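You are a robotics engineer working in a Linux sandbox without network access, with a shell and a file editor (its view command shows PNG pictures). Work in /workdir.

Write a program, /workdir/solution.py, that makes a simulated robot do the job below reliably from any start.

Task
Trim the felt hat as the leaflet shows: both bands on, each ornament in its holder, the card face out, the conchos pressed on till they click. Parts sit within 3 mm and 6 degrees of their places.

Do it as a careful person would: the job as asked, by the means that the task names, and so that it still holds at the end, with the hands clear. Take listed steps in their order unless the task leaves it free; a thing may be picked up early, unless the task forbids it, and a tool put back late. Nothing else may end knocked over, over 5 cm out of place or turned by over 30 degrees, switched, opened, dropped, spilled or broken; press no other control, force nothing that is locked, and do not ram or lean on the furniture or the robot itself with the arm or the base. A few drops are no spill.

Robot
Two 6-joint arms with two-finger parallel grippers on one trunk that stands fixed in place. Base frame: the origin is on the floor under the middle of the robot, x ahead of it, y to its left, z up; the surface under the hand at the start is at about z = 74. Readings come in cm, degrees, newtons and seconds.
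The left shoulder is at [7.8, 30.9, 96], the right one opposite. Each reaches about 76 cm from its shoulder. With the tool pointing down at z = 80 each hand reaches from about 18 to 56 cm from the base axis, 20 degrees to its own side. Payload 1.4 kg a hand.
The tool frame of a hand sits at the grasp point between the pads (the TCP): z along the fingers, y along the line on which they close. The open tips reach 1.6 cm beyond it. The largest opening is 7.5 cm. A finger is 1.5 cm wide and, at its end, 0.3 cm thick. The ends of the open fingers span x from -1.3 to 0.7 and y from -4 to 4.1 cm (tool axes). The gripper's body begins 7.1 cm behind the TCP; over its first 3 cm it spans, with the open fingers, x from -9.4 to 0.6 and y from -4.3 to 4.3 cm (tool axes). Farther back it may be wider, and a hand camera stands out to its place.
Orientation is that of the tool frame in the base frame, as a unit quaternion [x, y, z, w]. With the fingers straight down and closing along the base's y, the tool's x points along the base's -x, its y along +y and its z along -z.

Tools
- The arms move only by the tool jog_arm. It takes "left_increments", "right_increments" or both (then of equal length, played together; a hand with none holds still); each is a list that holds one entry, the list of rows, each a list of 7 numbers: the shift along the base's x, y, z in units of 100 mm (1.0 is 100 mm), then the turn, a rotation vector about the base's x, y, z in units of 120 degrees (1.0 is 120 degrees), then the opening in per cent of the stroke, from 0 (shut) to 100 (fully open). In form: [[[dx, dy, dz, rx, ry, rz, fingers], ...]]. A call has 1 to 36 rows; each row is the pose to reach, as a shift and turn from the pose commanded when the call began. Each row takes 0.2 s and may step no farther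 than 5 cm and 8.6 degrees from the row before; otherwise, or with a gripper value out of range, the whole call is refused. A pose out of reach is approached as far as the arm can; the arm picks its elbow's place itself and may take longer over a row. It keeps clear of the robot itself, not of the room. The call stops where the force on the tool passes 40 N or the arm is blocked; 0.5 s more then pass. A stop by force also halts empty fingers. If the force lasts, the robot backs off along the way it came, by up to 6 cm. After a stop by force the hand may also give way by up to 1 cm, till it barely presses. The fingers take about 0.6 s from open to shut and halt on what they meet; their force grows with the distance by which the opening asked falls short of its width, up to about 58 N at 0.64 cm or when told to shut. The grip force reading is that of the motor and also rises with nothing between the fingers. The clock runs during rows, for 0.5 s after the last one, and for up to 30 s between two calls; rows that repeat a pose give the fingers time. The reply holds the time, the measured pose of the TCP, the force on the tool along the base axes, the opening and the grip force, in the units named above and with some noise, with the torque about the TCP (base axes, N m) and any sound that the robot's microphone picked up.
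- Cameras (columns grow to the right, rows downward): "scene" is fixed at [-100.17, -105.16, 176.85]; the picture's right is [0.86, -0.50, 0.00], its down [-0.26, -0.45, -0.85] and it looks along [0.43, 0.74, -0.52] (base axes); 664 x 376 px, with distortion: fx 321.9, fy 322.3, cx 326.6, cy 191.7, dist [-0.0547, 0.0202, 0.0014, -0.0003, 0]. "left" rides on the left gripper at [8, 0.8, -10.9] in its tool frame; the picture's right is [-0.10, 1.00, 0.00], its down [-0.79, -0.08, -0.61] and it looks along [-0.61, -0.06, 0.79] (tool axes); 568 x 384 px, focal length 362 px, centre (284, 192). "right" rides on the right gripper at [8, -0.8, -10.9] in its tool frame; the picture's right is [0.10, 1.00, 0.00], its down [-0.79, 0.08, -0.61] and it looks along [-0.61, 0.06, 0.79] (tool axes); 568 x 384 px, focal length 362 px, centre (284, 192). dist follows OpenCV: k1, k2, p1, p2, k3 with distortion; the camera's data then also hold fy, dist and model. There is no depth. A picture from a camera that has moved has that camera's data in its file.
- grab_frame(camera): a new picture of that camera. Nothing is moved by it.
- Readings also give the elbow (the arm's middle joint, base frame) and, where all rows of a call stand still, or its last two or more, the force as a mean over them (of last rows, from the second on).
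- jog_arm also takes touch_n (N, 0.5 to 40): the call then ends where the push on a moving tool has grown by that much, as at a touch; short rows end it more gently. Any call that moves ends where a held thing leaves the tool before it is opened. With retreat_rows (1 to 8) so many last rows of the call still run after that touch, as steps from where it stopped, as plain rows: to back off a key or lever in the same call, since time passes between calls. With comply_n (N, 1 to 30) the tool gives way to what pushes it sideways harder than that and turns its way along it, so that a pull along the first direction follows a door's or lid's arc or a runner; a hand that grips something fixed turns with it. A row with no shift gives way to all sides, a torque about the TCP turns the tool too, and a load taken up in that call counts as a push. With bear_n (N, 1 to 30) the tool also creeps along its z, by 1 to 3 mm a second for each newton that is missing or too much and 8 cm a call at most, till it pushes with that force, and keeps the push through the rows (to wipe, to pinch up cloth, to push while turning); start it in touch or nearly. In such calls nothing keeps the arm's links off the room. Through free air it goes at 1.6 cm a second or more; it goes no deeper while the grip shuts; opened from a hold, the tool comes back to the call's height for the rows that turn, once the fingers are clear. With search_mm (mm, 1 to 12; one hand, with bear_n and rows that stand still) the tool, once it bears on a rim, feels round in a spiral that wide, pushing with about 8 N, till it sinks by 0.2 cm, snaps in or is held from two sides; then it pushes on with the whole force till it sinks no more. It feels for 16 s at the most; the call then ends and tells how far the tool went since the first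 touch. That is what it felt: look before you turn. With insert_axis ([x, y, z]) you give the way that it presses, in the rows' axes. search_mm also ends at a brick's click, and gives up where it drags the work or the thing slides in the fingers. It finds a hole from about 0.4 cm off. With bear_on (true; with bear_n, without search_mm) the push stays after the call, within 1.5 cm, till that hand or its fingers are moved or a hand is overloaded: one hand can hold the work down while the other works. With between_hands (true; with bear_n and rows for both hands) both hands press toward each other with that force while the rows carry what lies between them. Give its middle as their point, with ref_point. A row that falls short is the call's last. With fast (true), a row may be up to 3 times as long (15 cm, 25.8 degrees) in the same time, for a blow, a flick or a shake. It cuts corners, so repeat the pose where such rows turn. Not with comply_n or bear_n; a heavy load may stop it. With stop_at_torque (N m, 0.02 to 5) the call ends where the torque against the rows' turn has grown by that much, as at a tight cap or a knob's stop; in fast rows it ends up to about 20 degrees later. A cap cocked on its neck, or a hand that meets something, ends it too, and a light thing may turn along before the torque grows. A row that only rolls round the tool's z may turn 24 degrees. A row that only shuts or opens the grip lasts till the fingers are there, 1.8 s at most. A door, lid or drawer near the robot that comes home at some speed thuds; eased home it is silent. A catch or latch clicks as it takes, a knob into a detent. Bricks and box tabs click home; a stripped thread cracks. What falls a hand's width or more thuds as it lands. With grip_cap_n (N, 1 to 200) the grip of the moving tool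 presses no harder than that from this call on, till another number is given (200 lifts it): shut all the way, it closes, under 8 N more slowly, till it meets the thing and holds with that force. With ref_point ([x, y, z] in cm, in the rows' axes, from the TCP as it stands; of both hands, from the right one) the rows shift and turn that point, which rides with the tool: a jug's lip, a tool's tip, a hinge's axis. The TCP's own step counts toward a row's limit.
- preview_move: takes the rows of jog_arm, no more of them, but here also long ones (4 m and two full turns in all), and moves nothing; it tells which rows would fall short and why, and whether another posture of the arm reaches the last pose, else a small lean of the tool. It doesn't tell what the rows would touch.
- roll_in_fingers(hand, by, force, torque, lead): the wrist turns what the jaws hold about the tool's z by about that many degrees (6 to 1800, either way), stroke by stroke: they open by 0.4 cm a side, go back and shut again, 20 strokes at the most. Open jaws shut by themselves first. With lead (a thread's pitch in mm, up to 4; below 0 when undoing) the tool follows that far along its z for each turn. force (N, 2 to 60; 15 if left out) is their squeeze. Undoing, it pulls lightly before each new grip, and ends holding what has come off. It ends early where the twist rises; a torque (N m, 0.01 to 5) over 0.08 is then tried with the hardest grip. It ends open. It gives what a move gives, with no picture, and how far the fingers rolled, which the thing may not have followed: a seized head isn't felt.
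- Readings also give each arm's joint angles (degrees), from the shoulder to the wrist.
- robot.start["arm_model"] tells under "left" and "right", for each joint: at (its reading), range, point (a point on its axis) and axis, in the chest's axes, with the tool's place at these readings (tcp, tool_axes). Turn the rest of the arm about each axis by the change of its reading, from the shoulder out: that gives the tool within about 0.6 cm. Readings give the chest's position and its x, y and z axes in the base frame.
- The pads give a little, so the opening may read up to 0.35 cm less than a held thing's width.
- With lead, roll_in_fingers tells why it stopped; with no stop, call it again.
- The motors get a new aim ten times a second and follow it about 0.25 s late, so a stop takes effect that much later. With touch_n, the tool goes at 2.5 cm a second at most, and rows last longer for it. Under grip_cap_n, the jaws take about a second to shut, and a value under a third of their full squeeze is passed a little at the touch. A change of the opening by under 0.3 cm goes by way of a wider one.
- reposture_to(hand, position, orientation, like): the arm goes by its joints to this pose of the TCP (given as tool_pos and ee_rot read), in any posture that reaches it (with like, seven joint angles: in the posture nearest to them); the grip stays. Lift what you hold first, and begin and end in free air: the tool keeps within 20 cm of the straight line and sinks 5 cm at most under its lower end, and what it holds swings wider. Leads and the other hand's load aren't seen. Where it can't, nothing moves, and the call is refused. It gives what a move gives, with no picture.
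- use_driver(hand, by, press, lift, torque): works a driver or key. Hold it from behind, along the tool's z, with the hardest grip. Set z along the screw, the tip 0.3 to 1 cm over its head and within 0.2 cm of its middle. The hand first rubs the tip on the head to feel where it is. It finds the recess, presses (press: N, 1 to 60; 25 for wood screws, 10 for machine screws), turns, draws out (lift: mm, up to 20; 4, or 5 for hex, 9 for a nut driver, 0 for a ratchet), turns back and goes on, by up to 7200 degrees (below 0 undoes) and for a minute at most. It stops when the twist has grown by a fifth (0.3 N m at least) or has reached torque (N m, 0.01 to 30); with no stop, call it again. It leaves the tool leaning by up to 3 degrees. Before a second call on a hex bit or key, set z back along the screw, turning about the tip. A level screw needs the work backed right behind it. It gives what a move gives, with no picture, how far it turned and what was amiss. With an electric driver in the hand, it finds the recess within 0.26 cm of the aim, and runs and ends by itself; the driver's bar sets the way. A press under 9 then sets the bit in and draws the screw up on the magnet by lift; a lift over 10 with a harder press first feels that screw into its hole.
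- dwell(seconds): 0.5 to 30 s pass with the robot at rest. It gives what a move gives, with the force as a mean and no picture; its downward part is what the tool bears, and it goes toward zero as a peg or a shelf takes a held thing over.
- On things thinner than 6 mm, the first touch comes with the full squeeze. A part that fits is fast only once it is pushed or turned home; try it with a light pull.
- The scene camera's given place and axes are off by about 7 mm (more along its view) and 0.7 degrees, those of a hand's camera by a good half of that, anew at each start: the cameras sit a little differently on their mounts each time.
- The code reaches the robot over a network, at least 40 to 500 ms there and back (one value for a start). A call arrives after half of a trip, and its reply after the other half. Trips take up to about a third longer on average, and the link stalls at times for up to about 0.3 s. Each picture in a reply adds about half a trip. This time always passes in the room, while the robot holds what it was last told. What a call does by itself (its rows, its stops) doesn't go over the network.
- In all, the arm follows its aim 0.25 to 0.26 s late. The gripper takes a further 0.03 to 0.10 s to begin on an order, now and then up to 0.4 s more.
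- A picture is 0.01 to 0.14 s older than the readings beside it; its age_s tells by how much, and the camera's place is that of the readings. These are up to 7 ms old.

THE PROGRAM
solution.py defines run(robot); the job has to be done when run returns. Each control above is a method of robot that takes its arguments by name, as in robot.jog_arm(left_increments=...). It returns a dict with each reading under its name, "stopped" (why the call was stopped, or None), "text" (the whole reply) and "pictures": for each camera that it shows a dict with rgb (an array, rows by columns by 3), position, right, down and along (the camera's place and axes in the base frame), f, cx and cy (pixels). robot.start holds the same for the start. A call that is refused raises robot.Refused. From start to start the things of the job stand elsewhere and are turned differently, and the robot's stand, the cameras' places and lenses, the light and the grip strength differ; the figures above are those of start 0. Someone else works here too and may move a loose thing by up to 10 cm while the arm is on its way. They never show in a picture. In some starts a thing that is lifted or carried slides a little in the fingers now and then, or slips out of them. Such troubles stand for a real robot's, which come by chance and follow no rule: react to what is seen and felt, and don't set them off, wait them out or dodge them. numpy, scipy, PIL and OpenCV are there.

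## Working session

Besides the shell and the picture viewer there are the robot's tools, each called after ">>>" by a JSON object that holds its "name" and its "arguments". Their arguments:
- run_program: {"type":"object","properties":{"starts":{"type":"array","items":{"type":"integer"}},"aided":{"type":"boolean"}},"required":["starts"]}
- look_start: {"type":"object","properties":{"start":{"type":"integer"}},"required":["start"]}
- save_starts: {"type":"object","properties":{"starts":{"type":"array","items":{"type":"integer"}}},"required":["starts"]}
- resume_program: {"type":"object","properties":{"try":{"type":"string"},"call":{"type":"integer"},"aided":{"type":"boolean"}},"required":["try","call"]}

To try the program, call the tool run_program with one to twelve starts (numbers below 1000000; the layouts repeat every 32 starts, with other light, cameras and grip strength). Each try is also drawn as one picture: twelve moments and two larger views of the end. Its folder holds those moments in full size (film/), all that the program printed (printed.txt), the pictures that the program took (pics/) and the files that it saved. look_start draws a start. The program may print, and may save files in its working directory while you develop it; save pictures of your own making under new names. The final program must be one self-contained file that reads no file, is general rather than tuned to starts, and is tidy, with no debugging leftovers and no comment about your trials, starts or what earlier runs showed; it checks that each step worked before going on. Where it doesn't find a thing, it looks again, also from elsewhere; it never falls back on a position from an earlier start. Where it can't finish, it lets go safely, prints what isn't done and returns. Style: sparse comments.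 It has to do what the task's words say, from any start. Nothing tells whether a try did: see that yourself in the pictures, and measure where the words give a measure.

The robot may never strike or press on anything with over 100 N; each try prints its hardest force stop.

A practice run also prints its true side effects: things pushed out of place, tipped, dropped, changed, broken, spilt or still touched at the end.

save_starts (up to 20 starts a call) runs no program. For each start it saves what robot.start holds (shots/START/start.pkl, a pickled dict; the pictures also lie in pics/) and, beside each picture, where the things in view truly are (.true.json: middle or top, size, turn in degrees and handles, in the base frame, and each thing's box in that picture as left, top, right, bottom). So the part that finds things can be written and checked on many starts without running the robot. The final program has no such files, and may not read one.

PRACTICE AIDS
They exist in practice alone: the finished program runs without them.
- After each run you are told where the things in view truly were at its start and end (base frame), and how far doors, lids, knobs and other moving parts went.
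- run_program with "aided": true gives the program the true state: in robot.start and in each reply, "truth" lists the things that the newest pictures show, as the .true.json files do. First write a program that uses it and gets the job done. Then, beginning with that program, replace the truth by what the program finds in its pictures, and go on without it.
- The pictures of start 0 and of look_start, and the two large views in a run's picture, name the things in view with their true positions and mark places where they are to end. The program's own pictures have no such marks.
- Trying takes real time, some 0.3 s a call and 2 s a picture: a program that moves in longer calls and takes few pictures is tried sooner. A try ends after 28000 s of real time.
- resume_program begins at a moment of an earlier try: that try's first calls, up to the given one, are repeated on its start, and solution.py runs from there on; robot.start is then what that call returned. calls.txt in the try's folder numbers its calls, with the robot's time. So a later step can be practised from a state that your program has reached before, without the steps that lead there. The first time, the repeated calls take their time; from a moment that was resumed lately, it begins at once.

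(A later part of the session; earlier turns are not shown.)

```bash
cd /workdir; wc -l dev/src/*.py; cat dev/src/10_geom.py dev/src/40_motion.py
```

```text
   124 dev/src/10_geom.py
   193 dev/src/20_models.py
   107 dev/src/25_shapes.py
    92 dev/src/30_vision.py
   296 dev/src/35_scene.py
    71 dev/src/37_tip.py
   308 dev/src/40_motion.py
   433 dev/src/50_job.py
   244 dev/src/55_ornament.py
   280 dev/src/60_concho.py
    74 dev/src/80_run.py
  2222 total
"""Trim the felt hat: both bands, the card, three conchos, three picks, the feathers and the flower.

Lengths are in cm and angles in degrees. Each thing has an edge model. One Kalman filter fits these
to the hand cameras' pictures, and with them the arms' joint offsets and the cameras' mounts.
"""
import itertools
from collections import Counter

import cv2
import numpy as np
from scipy.sparse.csgraph import dijkstra
from scipy.spatial.transform import Rotation

TABLE = 74.0
HANDS = ('left', 'right')
DOWN = np.diag([-1.0, 1, -1, 1])


# ---------------------------------------------------------------- frames

def shift(x=0.0, y=0.0, z=0.0):
    T = np.eye(4)
    T[:3, 3] = x, y, z
    return T


def turn(axis, angle):
    i, j = {'x': (1, 2), 'y': (2, 0), 'z': (0, 1)}[axis]
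    c, s = np.cos(np.radians(angle)), np.sin(np.radians(angle))
    T = np.eye(4)
    T[i, i], T[i, j], T[j, i], T[j, j] = c, -s, s, c
    return T


def frame(R, p):
    T = shift(*p)
    T[:3, :3] = R
    return T


def screw(d):
    return frame(cv2.Rodrigues(np.radians(d[3:]))[0], d[:3])


def gap(A, B):
    """Shift and rotation vector from pose B to pose A, in the axes that both are given in."""
    return np.r_[A[:3, 3] - B[:3, 3], Rotation.from_matrix(A[:3, :3] @ B[:3, :3].T).as_rotvec(degrees=True)]


def moved(T, d):
    return shift(*(T[:3, 3] + d[:3])) @ screw(np.r_[0, 0, 0, d[3:]]) @ frame(T[:3, :3], (0, 0, 0))


def inv(T):
    return frame(T[:3, :3].T, -T[:3, :3].T @ T[:3, 3])


def carry(T, P):
    return np.asarray(P) @ T[:3, :3].T + T[:3, 3]


def unit(v):
    return v / (np.linalg.norm(v, axis=-1, keepdims=True) + 1e-12)


def heading(T):
    return np.degrees(np.arctan2(T[1, 0], T[0, 0]))


def wrap(angle):
    return (angle + 180) % 360 - 180


def flat(x, y, z, yaw):
    return shift(x, y, z) @ turn('z', yaw)


def aim(p, yaw=0.0, pitch=0.0):
    """A tool pose pointing down; its camera looks along yaw, and pitch lifts the fingers that way."""
    return flat(*p, yaw) @ turn('y', -pitch) @ DOWN


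# ---------------------------------------------------------------- arm

BASE = {'left': np.array([6.0, 30, 96]), 'right': np.array([6.0, -30, 96])}
UPPER, FORE, BEND, WRIST = 26.4, np.hypot(24.5, 6), np.degrees(np.arctan2(6, 24.5)), 7.4
HAND = np.array([4.4, 0, 16.63])
LOWEST = np.array([-69, -88, 22, -88, -88, -118])
HIGHEST = np.array([69, 118, 172, 88, 88, 118])


def links(hand, q):
    """Frames of the shoulder, the elbow, the two wrist joints and the tool."""
    shoulder = flat(*BASE[hand], q[0]) @ shift(x=2) @ turn('y', q[1])
    elbow = shoulder @ shift(z=UPPER) @ turn('y', q[2])
    wrist = elbow @ turn('y', -BEND) @ shift(z=FORE) @ turn('y', BEND + q[3])
    palm = wrist @ shift(z=WRIST) @ turn('y', -180) @ turn('x', q[4]) @ turn('z', q[5]) @ DOWN
    return shoulder, elbow, wrist, palm, palm @ shift(*HAND)


def forward(hand, q):
    return links(hand, q)[-1]


def inverse(hand, T):
    palm = T[:3, 3] - T[:3, :3] @ HAND - BASE[hand]
    swing = np.degrees(np.arctan2(palm[1], palm[0]))
    R = (turn('z', -swing) @ T @ DOWN)[:3, :3]
    pitch, roll, spin = np.degrees([np.arctan2(R[0, 2], R[2, 2]), np.arcsin(np.clip(-R[1, 2], -1, 1)),
                                    np.arctan2(R[1, 0], R[1, 1])])
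    x = np.hypot(*palm[:2]) - 2 + WRIST * np.sin(np.radians(pitch))
    z = palm[2] + WRIST * np.cos(np.radians(pitch))
    cosine = (x * x + z * z - UPPER ** 2 - FORE ** 2) / (2 * UPPER * FORE)
    if abs(cosine) > 1:
        return None
    bend = np.arccos(cosine)
    lift = np.degrees(np.arctan2(x, z) - np.arctan2(FORE * np.sin(bend), UPPER + FORE * np.cos(bend)))
    fold = np.degrees(bend) + BEND
    return np.array([swing, lift, fold, pitch + 180 - lift - fold, roll, spin])


def slack(q):
    return -99 if q is None else min((q - LOWEST).min(), (HIGHEST - q).min())


# ---------------------------------------------------------------- motion

STROKE = 7.5
TIPS = 1.3 * UP
GIVE = np.array([0.4, 0.4, 0.4, 0.69, 2.6, 2.6])
JITTER = np.array([0.13, 0.18, 0.18, 0.14, 0.12, 0.15])
FINGER = np.array([(0.5, 0.15, 1.22, 0.2), (-0.4, 0.15, 1.2, 0.2), (0.5, 0.2, 0.4, 0.25), (-1.1, 0.2, 0.4, 0.25),
                   (0.5, 0.3, -0.8, 0.3), (-0.7, 0.3, -0.8, 0.3), (-1.9, 0.3, -0.8, 0.3),
                   (0.3, 0.55, -2.5, 0.5), (-1.6, 0.5, -2.5, 0.5), (-3.4, 0.45, -2.5, 0.45),
                   (0, 1.1, -4.4, 0.8), (-2.8, 1, -4.4, 0.8), (-5.6, 0.9, -4.3, 0.7),
                   (-0.3, 1.5, -6, 1.1), (-4.4, 1.5, -6, 1.1), (-8.5, 1.5, -6, 1.1)])
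PALM = np.array([(x, y, -8.6, 1.5) for x in (-8, -4.4, -0.9) for y in (-2.9, 0, 2.9)]
                + [(-4.4, 0, -12, 3.2), (-4.4, 0, -16.6, 3.5), (3.5, 0, -12.5, 2), (8.6, 0, -11.8, 2.7)])


class Failed(Exception):
    pass


class Hopeless(Failed):
    """A failure that another try would not mend."""


class Moved(Failed):
    def __init__(self, name):
        super().__init__(f'the {name} is not where it was')
        self.name = name


class Dropped(Failed):
    def __init__(self, name):
        super().__init__(f'the {name} slipped out of the fingers')
        self.name = name


def friction(q):
    return np.array([0.35, 0.82 + 0.85 * np.sin(np.radians(q[1])), 0.76, 0.66, 0.58, 0.6])


class Arm:
    def __init__(self, robot, scene, hand):
        self.robot, self.scene, self.hand = robot, scene, hand
        self.heard, self.grip, self.origin = '', 0, None
        self.read(robot.start)
        scene.trust_start(hand)
        self.sent, self.asked = self.reading, self.opening
        self.bias, self.trim, self.adrift = np.zeros(6), 0.8, False
        self.picture = self.develop(robot.start)

    def read(self, reply):
        self.reply = reply
        self.heard += str(reply.get('heard', ''))
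        self.reading = frame(Rotation.from_quat(reply[self.hand + '_ee_rot']).as_matrix(), reply[self.hand + '_tool_pos'])
        self.opening = reply[self.hand + '_grip_width']
        self.q = inverse(self.hand, self.reading)
        self.scene.advance(self.hand, self.q)

    def develop(self, reply):
        return Picture(self.hand, reply['pictures'][self.hand], self.q, self.opening)

    def look(self):
        """Take a picture and fit the things in it. Returns (found, expected) edge points by name."""
        reply = self.robot.grab_frame(camera=self.hand)
        self.heard += str(reply.get('heard', ''))
        self.picture = self.develop(reply)
        self.seen = self.scene.watch(self.picture)
        return self.seen

    @property
    def tool(self):
        self.scene.joints[self.hand] = self.q
        return self.scene[self.hand]

    @property
    def load(self):
        return next((name for name, holder in self.scene.bearer.items() if holder == self.hand), None)

    def joints_for(self, T):
        q = inverse(self.hand, inv(self.scene.value[self.hand, 'stand']) @ T)
        return None if q is None else q - self.scene.error(self.hand)

    def eased(self, T, most=12, point=(0, 0, 0)):
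        """A pose, leant about a point of the tool toward the shoulder if the wrist is too far off otherwise."""
        def ease(pose):
            q = self.joints_for(pose)
            return -99 if q is None else min(slack(q) - 4, q[2] - 35, 0)

        axis, at = np.cross(unit((T[:3, 3] - BASE[self.hand]) * (1, 1, 0)), UP), shift(*point)
        return max((moved(T @ at, np.r_[0, 0, 0, angle * axis]) @ inv(at) for angle in np.linspace(0, most, 4)), key=ease) if ease(T) else T

    def rows(self, poses):
        fingers = float(np.clip(100 * self.asked / STROKE, 0, 100))
        steps = np.round([gap(T, self.sent) / (10, 10, 10, 120, 120, 120) for T in poses], 7).tolist()
        return {self.hand + '_increments': [[[*step, fingers] for step in steps]]}

    def allows(self, T, opening=STROKE):
        """Whether the robot agrees that the tool gets there; it is asked only near its body, and judges by the present opening."""
        q = self.joints_for(T)
        if q[2] < 125 and (T[0, 3] > 31 or T[2, 3] > 93):
            return True
        if self.asked > opening + 0.2:
            self.set_fingers(opening)
        raised = np.array([0.6 * q[0], 0, 100, 80, 0, q[5]])
        poses = [forward(self.hand, joints) for joints in ((self.q + raised) / 2, raised, (raised + 4 * q) / 5, q + (0, -1, 2, -1, 0, 0))]
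        return "robot's body" not in self.robot.preview_move(**self.rows(poses))['text']

    def play(self, poses, opening=None, **options):
        """Command these poses, one a row. Returns why the robot stopped early, or None."""
        self.asked = self.asked if opening is None else opening
        steps = []
        for last, T in zip([self.sent, *poses], poses):
            d = gap(T, last)
            n = int(max(np.linalg.norm(d[:3]) / 4.5, np.linalg.norm(d[3:]) / 8)) + 1
            steps += [moved(last, d * k / n) for k in range(1, n)] + [T]
        for k in range(0, len(steps), 36):
            self.read(self.robot.jog_arm(**self.rows(steps[k:k + 36]), **options))
            self.sent = steps[k:k + 36][-1]
            stop = self.reply['stopped'] or ('short' in self.reply['text'] and 'a row fell short')
            if stop:
                self.anchor()
            if self.load and self.asked == 0 and (self.opening < 0.5 * self.grip - 0.04 or 'left the' in str(stop)):
                name = self.load
                self.scene.hand_over(name, None, np.zeros(6))
                raise Dropped(name)
            if stop:
                return stop
        return None

    def anchor(self):
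        """After a stop the arm's command is unknown, so it is sent to the pose in which it stands."""
        self.sent, self.trim, self.adrift = self.reading, 0.9, False
        position, orientation, joints = (self.reply[f'{self.hand}_{key}'] for key in ('tool_pos', 'ee_rot', 'joint angles'))
        try:
            self.read(self.robot.reposture_to(hand=self.hand, position=position, orientation=orientation, like=joints))
        except self.robot.Refused:
            self.adrift = True

    def follow(self, path, pace=1.0, free=True, strain=0.0):
        """Run along a joint path. Each joint's command leads by its friction and by a bias that is learnt in free air."""
        poses, last = [], self.q
        for q in path:
            speed = max(np.linalg.norm(gap(forward(self.hand, q), forward(self.hand, last))[:3]) / 2.2, np.abs(q - last).max() / 6)
            n = int(speed / pace) + 1
            lead = self.bias + strain + friction(q) * np.clip((q - last) / 0.05, -1, 1)
            poses += [forward(self.hand, last + (q - last) * k / n + lead) for k in range(1, n + 1)]
            last = q
        stop = self.play(poses + poses[-1:] * min(2, len(poses) - 1))
        if free and not stop:
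            self.bias = np.clip(self.bias + self.trim * np.clip(last - self.q, -1.2 * self.trim, 1.2 * self.trim), -2, 2)
            self.trim = max(0.25, 0.7 * self.trim)
        return stop

    def straight(self, start, goal):
        d = gap(goal, start)
        n = int(max(np.linalg.norm(d[:3]), np.linalg.norm(d[3:]) / 4)) + 1
        path = [self.joints_for(moved(start, d * k / n)) for k in range(1, n + 1)]
        return path if min(map(slack, path)) > 0.5 else None

    def slide(self, goal, pace=0.6, free=True):
        path = self.straight(self.tool, goal)
        if path is None:
            raise Failed('a place is out of reach')
        return self.follow(path, pace, free)

    def withdraw(self, way, pace=0.4):
        """Move the tool, or what it holds, along a vector as far as the arm reaches."""
        start, point = self.tool, self.scene.value[self.load][:3, 3] if self.load else TIPS
        for part in np.arange(1, 0.1, -0.1):
            goal = self.eased(shift(*part * way) @ start, min(12, 3 * np.linalg.norm(way)), point)
            if path := self.straight(start, goal):
                self.follow(path, pace)
                if carry(goal - self.tool, point) @ unit(way) > 0.7:
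                    self.follow(path[-1:], pace)
                return

    def set_fingers(self, opening, **options):
        return self.play([self.sent] * 2, opening, **options)

    def jacobian(self, point):
        """Shift and turn of a point of the tool for a degree of each joint."""
        at, q = shift(*point), self.q + self.scene.error(self.hand)
        return np.array([gap(forward(self.hand, q + 0.01 * e) @ at, forward(self.hand, q) @ at) / 0.01 for e in np.eye(6)]).T

    def bear(self, goal, force):
        """Step to a pose in which the fingertips press with this force: the soft joints are sent farther by what they give."""
        if slack(q := self.joints_for(goal)) > 0:
            self.follow([q], 1.2, not force.any(), GIVE * (force @ self.jacobian(TIPS)[:3]))

    def nudge(self, goal, point=(0, 0, 0), free=True):
        """One small step that brings a point of the tool to its goal, by as few joints as will do: each adds jitter."""
        weight = np.array([1, 1, 0.6, 0.06, 0.06, 0.06])
        J, options = self.jacobian(point) * weight[:, None], []
        want = gap(goal @ shift(*point), self.tool @ shift(*point)) * weight
        for used in itertools.product((0, 1), repeat=6):
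            part = J * used
            change = np.linalg.solve(part.T @ part + 3e-4 * np.eye(6), part.T @ want)
            options.append((np.sum((J @ change - want) ** 2) + 0.7 * np.sum((part * JITTER) ** 2), change))
        return self.follow([self.q + min(options, key=lambda option: option[0])[1]], free=free)

    def settle(self, goal, point=(0, 0, 0), tolerance=0.1, tries=4):
        for _ in range(tries):
            left = gap(goal @ shift(*point), self.tool @ shift(*point))
            if np.linalg.norm(left * (1, 1, 0.5, 0.04, 0.04, 0.04)) < tolerance:
                break
            self.nudge(goal, point)

    def clearance(self, joints, opening, cargo=None, skip=(), low=0):
        """The least distance between the arm, with what it carries, and the room, for each posture.

        Fingertips that are meant to come down near a surface count as so much higher (low).
        """
        points = []
        for q, width in zip(joints, np.broadcast_to(opening, len(joints))):
            finger = FINGER + (0, width / 2, 0, 0)
            balls = np.vstack([finger, finger * (1, -1, 1, 1), PALM] + ([] if cargo is None else [cargo]))
            _, elbow, wrist, _, tool = self.scene.links(self.hand, q)
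            forearm = np.linspace(wrist[:3, 3], elbow[:3, 3], 6)
            points.append(np.r_[carry(tool, balls[:, :3]) + np.outer(balls[:, 2] > 0, low * UP), forearm])
        return (self.scene.distance(np.array(points), skip) - np.r_[balls[:, 3], [3.4] * 6]).min(1)

    def cargo(self):
        if self.load:
            balls = KINDS[self.load].balls
            return np.c_[carry(self.scene.value[self.load], balls[:, :3]), balls[:, 3]]

    def waypoints(self, T, count, rng):
        """Postures above and behind a pose."""
        stops = []
        for k in range(count):
            inward = (BASE[self.hand] - T[:3, 3]) * (1, 1, 0) * rng.uniform(0, 0.4) * (k % 3 == 1)
            q = self.joints_for(shift(*inward + rng.normal(0, 2 * k / count, 3) + (0, 0, rng.uniform(1, 16))) @ T)
            if k % 3 == 2 or slack(q) < 3:
                lift = rng.uniform(3, 35)
                q = self.joints_for(T) + (0, -lift, lift * rng.uniform(0, 1.2), 0, 0, 0) + rng.normal(0, (4, 0, 0, 15, 8, 12))
            if slack(q) > 3 and q[2] < 130:
                stops.append(q)
        return stops

    def route(self, goal, opening):
        """A short joint path through free air, from a road map whose legs are tested as they are needed."""
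        end = self.joints_for(goal)
        if slack(end) < 0.5:
            raise Failed('a place is out of reach')
        cargo, rng = self.cargo(), np.random.default_rng(0)
        room, ends = self.clearance([self.q, end], opening, cargo), np.array([self.tool[:3, 3], goal[:3, 3]])

        def free(path):
            places = np.array([self.scene.links(self.hand, q)[-1, :3, 3] for q in path])
            wanted = np.minimum(2.2, (room + 0.25 * np.linalg.norm(places[:, None] - ends, axis=2)).min(1) - 0.3)
            return self.clearance(path, opening, cargo) > wanted

        for count in (0, 18, 60, 150):
            nodes = np.array([self.q, end, *self.waypoints(self.tool, count, rng), *self.waypoints(goal, count, rng)])
            nodes = nodes[np.r_[True, True, free(nodes)[2:]]]
            lengths = np.abs((nodes[:, None] - nodes) * (1, 1, 1, 0.6, 0.6, 0.3)).max(2) + 4
            tested = set()
            while len(tested) < 400 and (before := dijkstra(lengths, False, 1, True)[1])[0] >= 0:
                way = [0]
                while way[-1] != 1:
                    way.append(before[way[-1]])
                for a, b in sorted(set(map(tuple, np.sort([way[:-1], way[1:]], 0).T)) - tested):
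                    tested.add((a, b))
                    if not free(np.linspace(nodes[a], nodes[b], int(lengths[a, b] / 1.5) + 1)[1:-1]).all():
                        lengths[a, b] = lengths[b, a] = 0
                        break
                else:
                    return nodes[way[1:]]
        raise Failed('there is no free way')

    def travel(self, goal, opening=None):
        """Go to a pose through free air. Fingers that are to open wider do so on arrival."""
        if self.adrift:
            self.anchor()
        if opening is not None and opening < self.asked - 0.2:
            self.set_fingers(opening)
        corners = self.route(goal, self.opening)
        self.trim = max(self.trim, 0.5)
        stop = self.follow([q for q in corners for _ in range(2)][:-1], pace=0.7 if self.load else 1.0)
        if stop and np.abs(self.q - corners[-1]).max() > 3:
            raise Failed(f'the {self.hand} arm stopped on its way: {stop}')
        if opening is not None and opening > self.asked + 0.2:
            self.set_fingers(opening)

    def bearing(self, point):
        return np.degrees(np.arctan2(*(point - BASE[self.hand])[1::-1]))

    def gaze(self, target, distance, yaw, tilt):
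        """The tool pose whose camera sees the target above the fingers, along yaw and tilted from the vertical."""
        T = aim((0, 0, 0), yaw, tilt - 26)
        return shift(*(target - distance * aim((0, 0, 0), yaw, tilt)[:3, 2] - (T @ MOUNT[self.hand])[:3, 3])) @ T

    def view(self, target, yaws, tilt=35, distance=22, skip=(), floor=TABLE):
        """Look at a point from a free place, along one of the yaws (the first is best). Returns None if there is none."""
        options = []
        for (k, yaw), lean, more in itertools.product(enumerate(yaws), (0, -10, 10, -20, 20), (0, 4, 9, 16)):
            T = self.gaze(target, distance + more, yaw, tilt + lean)
            if slack(self.joints_for(T)) > 5 and T[2, 3] > floor:
                options.append((k + abs(lean) / 12 + more / 5, T))
        opening = self.opening if self.load else STROKE
        for _, T in sorted(options, key=lambda option: option[0]):
            if (self.clearance([self.joints_for(T)], opening, self.cargo())[0] > 2
                    and self.scene.clear_line((T @ MOUNT[self.hand])[:3, 3], target, skip) and self.allows(T)):
                try:
                    self.travel(T, None if self.load else STROKE)
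                except Failed:
                    continue
                return self.look()
```

```bash
cd /workdir; cat dev/src/55_ornament.py dev/src/80_run.py
```

```text
    # ------------------------------------------------------------ the card, the picks, the feathers and the flower

    def ornament_grasps(self, name):
        """Grasps as (cost, tool pose, way out): on the faces, or from any side round the flower's ball."""
        kind = KINDS[name]
        if name == 'flower':
            poses = [(abs(pitch) / 40 + abs(roll) / 15, aim((0, 0, 10), yaw, pitch) @ turn('x', roll) @ shift(z=-0.5))
                     for yaw in range(0, 181, 30) for pitch in (-10, 0, 8, 16) for roll in (0, 12, -12, 24, -24)]
            return [(cost, grasp, -2.3 * grasp[:3, 2]) for cost, grasp in poses]
        best, downs = 28 * (name == 'card'), (1.5, 3.5, 5.5, 6.6) if name in FEATHERS else (0.8,)
        return [(abs(pitch - best) / 40 + k / 3, aim((0, 0, kind.length - down), yaw, pitch), (down + 1.8) * UP)
                for k, down in enumerate(downs) for yaw in (0, 180) for pitch in range(-20, 41, 5)]

    def plan_ornament(self, arm, name):
        """A grasp with which the camera sees both the foot and its holder.

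        A round stem may be spun in its rack by the closing fingers; it may also go in twisted, and be turned afterwards.
        A feather may lean outward, to leave the inner finger more room.
        """
        scene, seat, options = self.scene, self.seat(name), []
        spins, twists = ((0, 25, -25), (0, 20, -20, 40, -40, 60, -60)) if name in TUBES else ((0,), (0,))
        tangent = np.cross(UP, unit(-inv(SEATS[name][1])[:3, 3] * (1, 1, 0)))
        leans = [screw(np.r_[0, 0, 0, angle * tangent]) for angle in ((0, 4) if name in FEATHERS else (0,))]
        for (cost, grasp, out), spin, lean in itertools.product(self.ornament_grasps(name), spins, leans):
            eye, rack = grasp @ MOUNT[arm.hand], scene[name] @ turn('z', spin)
            slant = np.degrees(np.arccos(unit(eye[:3, 3])[2]))
            cost += (max(0, 19 - slant) / 4 + max(0, slant - 30) / 8 + abs(spin) / 12 + tilt_of(lean) / 5) * (name in TUBES)
            taking = [*(raised(arm, rack, grasp, z) for z in (0, 1.5, 3, 4.5)), arm.eased(rack @ shift(*out) @ grasp)]
            leaving = [seat @ lean @ grasp, arm.eased(seat @ lean @ shift(*out) @ grasp)]
            if arm.picture.project(inv(eye)[:3, 3])[1] < 22 or min(slack(arm.joints_for(T)) for T in taking + leaving) < 2:
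                continue
            for twist in twists:
                there = seat @ lean @ turn('z', twist)
                mouth = carry(seat, (0, 0, 2.6 if name in TUBES else 1.6))
                if scene.clear_line(carry(there, eye[:3, 3] + 2.5 * UP), mouth, list(SEATS), 0.3):
                    poses = [*taking, *(there @ shift(z=z) @ grasp for z in (0, 2.5, 5.2)), *leaving]
                    options.append((cost + abs(twist) / 30, poses, 2 * KINDS[name].depth + 0.7, (grasp, out, twist, lean, spin)))
        return self.rank(arm, options, [name])

    def sight_ornament(self, arm, name, bearer, pose, spread):
        """Whether an ornament stands at this place, as seen from the front or else from the sides."""
        scene, kind = self.scene, KINDS[name]
        for side, tilt in ((0, 54), (35, 54), (-35, 54), (0, 25)):
            scene.put(name, pose, spread, bearer, 2 * UP)
            yaws = heading(scene[bearer]) + 90 + side + np.array([0, 20, -20, 40, -40])
            seen = arm.view(carry(scene[name], 0.6 * kind.length * UP), yaws, tilt, 23, [name])
            trace('sight', name, seen, self.misfit(name))
            if seen and seen[name][0]:
                return True
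            if seen and seen[bearer][1] > 15 and not seen[bearer][0] and bearer not in self.vouched:
                raise Moved(bearer)
        return False

    def lift_ornament(self, arm, name):
        scene, (board, x) = self.scene, RACKS[name]
        stuck = scene.bearer[name] == 'leather band' and name == 'card'
        if not (stuck and self.sight_ornament(arm, name, 'leather band', SEATS[name][1] @ shift(z=0.7), (0.7, 0.1, 0.5, 3, 20, 3))):
            taken = scene.bearer[name] != board
            if not self.sight_ornament(arm, name, board, shift(x, 11.78, 0.8), (0.1, 0.1, 0.02, 2.5, 2.5, 4)) and taken:
                scene.forget(name)
                raise Hopeless(f'the {name} has fallen')
        plan = self.plan_ornament(arm, name)
        if not plan:
            raise Hopeless(f'the {arm.hand} hand cannot bring the {name} to its holder')
        (grasp, self.out, self.twist, self.lean, spin), width = plan[1], 2 * KINDS[name].depth
        trace('plan', name, plan[0], heading(grasp), tilt_of(grasp @ DOWN), grasp[2, 3], self.twist, spin, tilt_of(self.lean))
        opening = 4.2 if name in FEATHERS else width + 2.2 + abs(spin) / 30
        off = self.take(arm, name, turn('z', spin) @ grasp, carry(turn('z', spin), self.out), opening, width)
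        rack = scene.bearer[name]
        aside = scene[rack][:3, :3] @ (-0.25 * scene.value[name][0, 3], -4.5, 0)
        spread = (0.1, 0.1, 0.1, 2, 2, 2.5) if width > 1 else (0.12, 0.04, 0.1, 0.7, 2, 0.6)
        slip = screw(off * ((1, 0, 1, 0, 1, 1) if width > 1 else (1, 0, 1, 0, 1, 0)))
        held = slip @ inv(grasp), spread, arm.hand, grasp[:3, 3]
        scene.put(name, *held)
        self.draw_out(arm, name, rack)
        arm.withdraw(aside + 0.7 * UP, 0.6)
        arm.look()
        if name == 'card':
            scene.track(name, arm.picture)
        else:
            self.tip = Tip(scene, name, arm.picture, *held)
            trace('tip', name, self.tip.pixel, self.tip.score(arm.picture).ravel()[self.tip.belief.argmax()])

    def draw_out(self, arm, name, rack):
        """Stand a gripped ornament upright and lift it in steps. A stem that jams takes the light rack along; then lower it again."""
        scene, marks = self.scene, arm.seen[rack][0]
        stand = flat(*carry(scene[name], UP) - UP, heading(scene[name]))

        def reach(z):
            if path := arm.straight(arm.tool, raised(arm, stand, inv(scene.value[name]), z)):
                arm.follow(path, 0.5, z > 3)
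            trace('draw', name, z, gap(scene[name], stand), arm.q[2], tru(rack))
            return abs(scene[name][2, 3] - stand[2, 3] - z) < 0.7

        risen = [reach(z) for z in (0.4, 1.4, 2.4, 3.4, 4.4)][-1] or reach(4.4)
        found, expected = arm.look()[rack]
        trace('drawn', name, risen, marks, found, expected)
        if (not risen or min(marks, expected) > 14 and not found) and all(reach(z) for z in (3.2, 2.2, 1.2, 0.2)):
            self.let_go(arm)
            raise Failed(f'the {name} does not come out of its rack')
        if scene[name][2, 3] < stand[2, 3] + 3.7:
            reach(4.6)

    def fit_ornament(self, name):
        scene, arm = self.scene, self.use(SIDES[RACKS[name][0]])
        if not arm.load:
            self.lift_ornament(arm, name)
        (self.pocket if name == 'card' else self.thread)(arm, name)
        trace('release', name, self.misfit(name))
        arm.set_fingers(arm.grip + 0.9)
        scene.put(name, SEATS[name][1] @ self.lean, LYING, 'leather band')
        arm.withdraw(scene[name][:3, :3] @ (self.out + 1.2 * unit(self.out)))
        if not self.sight_ornament(arm, name, 'leather band', SEATS[name][1], (0.12, 0.12, 0.15, 3, 3, 4)) or tilt_of(scene[name]) > 11:
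            raise Failed(f'the {name} is not seated')

    def sight_line(self, arm):
        """The way from the held thing's foot to the camera, for each cm of height, in the thing's frame."""
        eye = (inv(self.scene.value[arm.load]) @ MOUNT[arm.hand])[:3, 3]
        return eye / eye[2]

    def thread(self, arm, name):
        """Lead a stem along the line of sight into its tube. If it lands on the rim, learn the rim's height and try again."""
        scene, mouth, fault = self.scene, 2.55, 0

        def tip():
            return carry(inv(self.seat(name)) @ scene[name], fault * self.sight_line(arm)) - mouth * UP

        def astray():
            return np.linalg.norm(tip()[:2]) > 0.45

        def goal(z, peck=(0, 0), twist=self.twist):
            held, stance = scene.value[name] @ shift(*fault * self.sight_line(arm)), self.lean @ turn('z', twist)
            slope = carry(stance, self.sight_line(arm)) * (1, 1, 0)
            aside = peck[0] * unit(slope) + peck[1] * np.cross(unit(slope), UP) + slope * min(z, 1) * (z > -0.3)
            return self.seat(name) @ shift(*aside + (0, 0, mouth + z)) @ stance @ inv(held), held[:3, 3]

        def sink(depth, peck=(0, 0)):
            """Push down in steps for as long as the stem follows."""
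            stalls = 0
            while (before := tip()[2]) > depth and stalls < 2 and not (before > -0.5 and astray()):
                arm.nudge(*goal(max(min(before, 0) - 0.6 - 0.3 * stalls, 0.05 - mouth), peck), free=False)
                stalls += tip()[2] > before - 0.15
            return tip()[2] <= depth

        outward = scene['leather band'][:3, :3] @ unit(SEATS[name][1][:3, 3] * (1, 1, 0))
        for k, peck in enumerate(((0, 0), (0, 0), (0.15, 0), (-0.1, 0), (0, 0), (0, 0.13), (0, -0.13), (0.28, 0), (-0.25, 0))):
            if k % 4 == 0:
                for move, z, distance in ((arm.slide if k else arm.travel, 2.6, 1.6), (arm.slide, 1.4, 1.2)):
                    move(shift(*distance * outward) @ goal(z)[0])
                    self.recheck(arm)
                    self.tip.update(arm.picture)
                    trace('tip', name, self.tip.pixel, self.tip.score(arm.picture).ravel()[self.tip.belief.argmax()])
                arm.slide(goal(1.0)[0])
            arm.settle(*goal(0.55, peck), 0.12, 3)
            self.recheck(arm)
            arm.settle(*goal(0.35, peck), 0.07, 3)
            arm.nudge(*goal(-0.2, peck), free=False)
            entered = sink(-0.85, np.multiply(peck, 0.5))
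            trace('peck', name, peck, fault, tip())
            if entered:
                self.recheck(arm)
                trace('in', name, tip())
                if not astray() and (sink(0.4 - mouth) or tip()[2] < 0.75 - mouth):
                    break
            elif tip()[2] < 0.6:
                fault = np.clip(fault - 0.6 * tip()[2], -0.5, 0.8)
            arm.withdraw(max(0.7 - tip()[2], 0.5) * UP)
        else:
            raise Failed(f'the {name} does not go into its holder')
        if self.twist:
            for twist in np.linspace(self.twist, 0, abs(self.twist) // 10 + 1)[1:]:
                arm.follow([arm.joints_for(goal(0.25 - mouth, twist=twist)[0])], free=False)
            self.recheck(arm)
            arm.nudge(*goal(0.15 - mouth, twist=0), free=False)

    def pocket(self, arm, name):
        """Dip one corner of the card into the pocket, slide it to the end wall, and right the card as it sinks."""
        scene, mouth, back_wall = self.scene, 1.54, 0.65
        side = np.sign(self.sight_line(arm)[0])

        def corners():
            """The near and the far corner, from the place where the end wall meets the mouth."""
            P = carry(inv(self.seat(name)) @ scene[name], [(-1.9 * side, 0, 0), (1.9 * side, 0, 0)])
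            return P * (side, 1, 1) + (1.99, 0, -mouth)

        def goal(x, y, z, tilt=12):
            corner = scene.value[name] @ shift(-1.9 * side)
            return self.seat(name) @ shift(side * (x - 1.99), y, mouth + z) @ turn('y', -side * tilt) @ inv(corner), corner[:3, 3]

        def correct(axis, by):
            """A touch tells what the picture cannot: how far off the card is along the line of sight."""
            way = self.sight_line(arm) + (1.9 * side / 12, 0, 0)
            scene.value[name] = scene.value[name] @ shift(*way * np.clip(by / abs(way[axis]), -0.45, 0.45))

        arm.travel(goal(1.2, -0.5, 2.4)[0])
        self.recheck(arm)
        if name in self.troubles:
            self.refit(arm)
        arm.settle(*goal(0.8, -0.5, 1.1), 0.15, 3)
        self.recheck(arm)
        for back in (0.1, 0.15, 0, 0.28, 0.1, -0.1, 0.2):
            arm.settle(*goal(0.8, -0.35, 0.4), 0.12, 3)
            self.recheck(arm)
            arm.settle(*goal(0.7, back, 0.25), 0.07, 3)
            for z in (-0.3, -0.65, -0.9):
                if corners()[0, 2] > -0.42:
                    arm.nudge(*goal(0.6, back, z), free=False)
            trace('dip', name, corners())
            if corners()[0, 2] < -0.3:
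                for x in (0.05, -0.35):
                    arm.nudge(*goal(x, 0, -0.45, 9), free=False)
                    self.recheck(arm)
                    trace('slid', name, corners())
                    if corners()[0, 0] > x + 0.25:
                        break
                correct(0, -0.7 * corners()[0, 0])
                for z, tilt in ((-0.8, 7), (-1.05, 4), (-1.35, 0)):
                    if corners()[1, 2] > -0.55:
                        arm.nudge(*goal(0, 0, z, tilt), free=False)
                        trace('sink', name, corners())
                if corners()[1, 2] < -0.5:
                    break
            else:
                correct(2, 0.8 * (back_wall * (corners()[0, 2] > 0.15) - corners()[0, 2]))
            arm.nudge(*goal(0.4, 0, 0.45), free=False)
        else:
            raise Failed('the card does not go into its pocket')
        self.recheck(arm)
        for _ in range(3):
            if corners()[:, 2].max() > 0.35 - mouth:
                arm.nudge(*goal(0.09, 0, 0.05 - mouth, 0), free=False)
        if corners()[:, 2].max() > 0.7 - mouth:
            raise Failed('the card sticks in its pocket')
        for _ in range(3):
            # The seated card is a handle by which to turn the band square on the hat.
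            askew = heading(scene.value['leather band'])
            if abs(askew) > 1.5:
                T, point = goal(0.09, 0, 0.2 - mouth, 0)
                arm.nudge(scene['hat'] @ turn('z', -askew - 0.5 * np.sign(askew)) @ inv(scene['hat']) @ T, point, False)
                for band in ('leather band', 'bead band'):
                    scene.doubt(band, (0.03, 0.03, 0, 0, 0, 0.5 * abs(askew)))
                self.recheck(arm)
                trace('square', askew, heading(scene.value['leather band']), tru('leather band'), tru('hat'))

    # ------------------------------------------------------------ the steps in their order

    def back_off(self):
        """Raise both hands out of whatever they are in."""
        for arm in self.arms.values():
            if arm.asked == 0 and not arm.load:
                arm.set_fingers(2)
            if arm.tool[2, 3] < 92:
                arm.withdraw(5 * UP)

    def put_back(self, arm):
        arm.travel(arm.eased(shift(z=3.6) @ arm.origin))
        arm.look()
        self.let_go(arm)

    def let_go(self, arm):
        """Lower the held thing to where it was taken from."""
        name = arm.load
        arm.slide(arm.origin, 0.3, False)
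        arm.set_fingers(arm.grip + 1)
        self.scene.hand_over(name, None, LYING)
        arm.withdraw(6 * UP)

    def recover(self, failure):
        self.back_off()
        if isinstance(failure, (Moved, Dropped)):
            if failure.name in CONCHOS:
                self.scene.put(failure.name, shift(*self.scene[failure.name][:2, 3], TABLE))
            elif failure.name not in RACKS:
                self.find_again('hat' if failure.name in self.done else failure.name)

    def attempt(self, name, step, *arguments):
        """Try a step several times. If it does not work, leave the hands empty."""
        self.vouched, failure = set(), None
        for self.misses in range(5):
            try:
                if failure:
                    self.recover(failure)
                step(*arguments)
                self.done.append(name)
                trace('DONE', name)
                return True
            except Failed as trouble:
                failure = self.troubles[name] = trouble
                trace('FAILED', name, failure)
                if isinstance(failure, Hopeless):
                    break
        self.back_off()
        if self.holder(name):
            self.put_back(self.holder(name))
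        return False

    def trim(self):
        if (self.attempt('survey', self.survey) and self.attempt('hat', self.turn_hat)
                and all(self.attempt(name, self.fit_band, name) for name in ('leather band', 'bead band'))):
            for name in ORDER + CONCHOS:
                if name in ('card', 'flower'):
                    self.attempt('hat', self.place_hat, 49 if name == 'flower' else 99)
                if name not in self.done:
                    self.attempt(name, self.fit_concho if name in CONCHOS else self.fit_ornament, name)
        for hand, arm in self.arms.items():
            arm.travel(REST[hand])


def run(robot):
    job = Job(robot)
    try:
        job.trim()
    except (Failed, robot.Refused) as failure:
        print(f'Stopped: {failure}')
    for name in ('leather band', 'bead band', *ORDER):
        if name not in job.done:
            print(f'Not done: {name}. {job.troubles.get(name, "")}')
```

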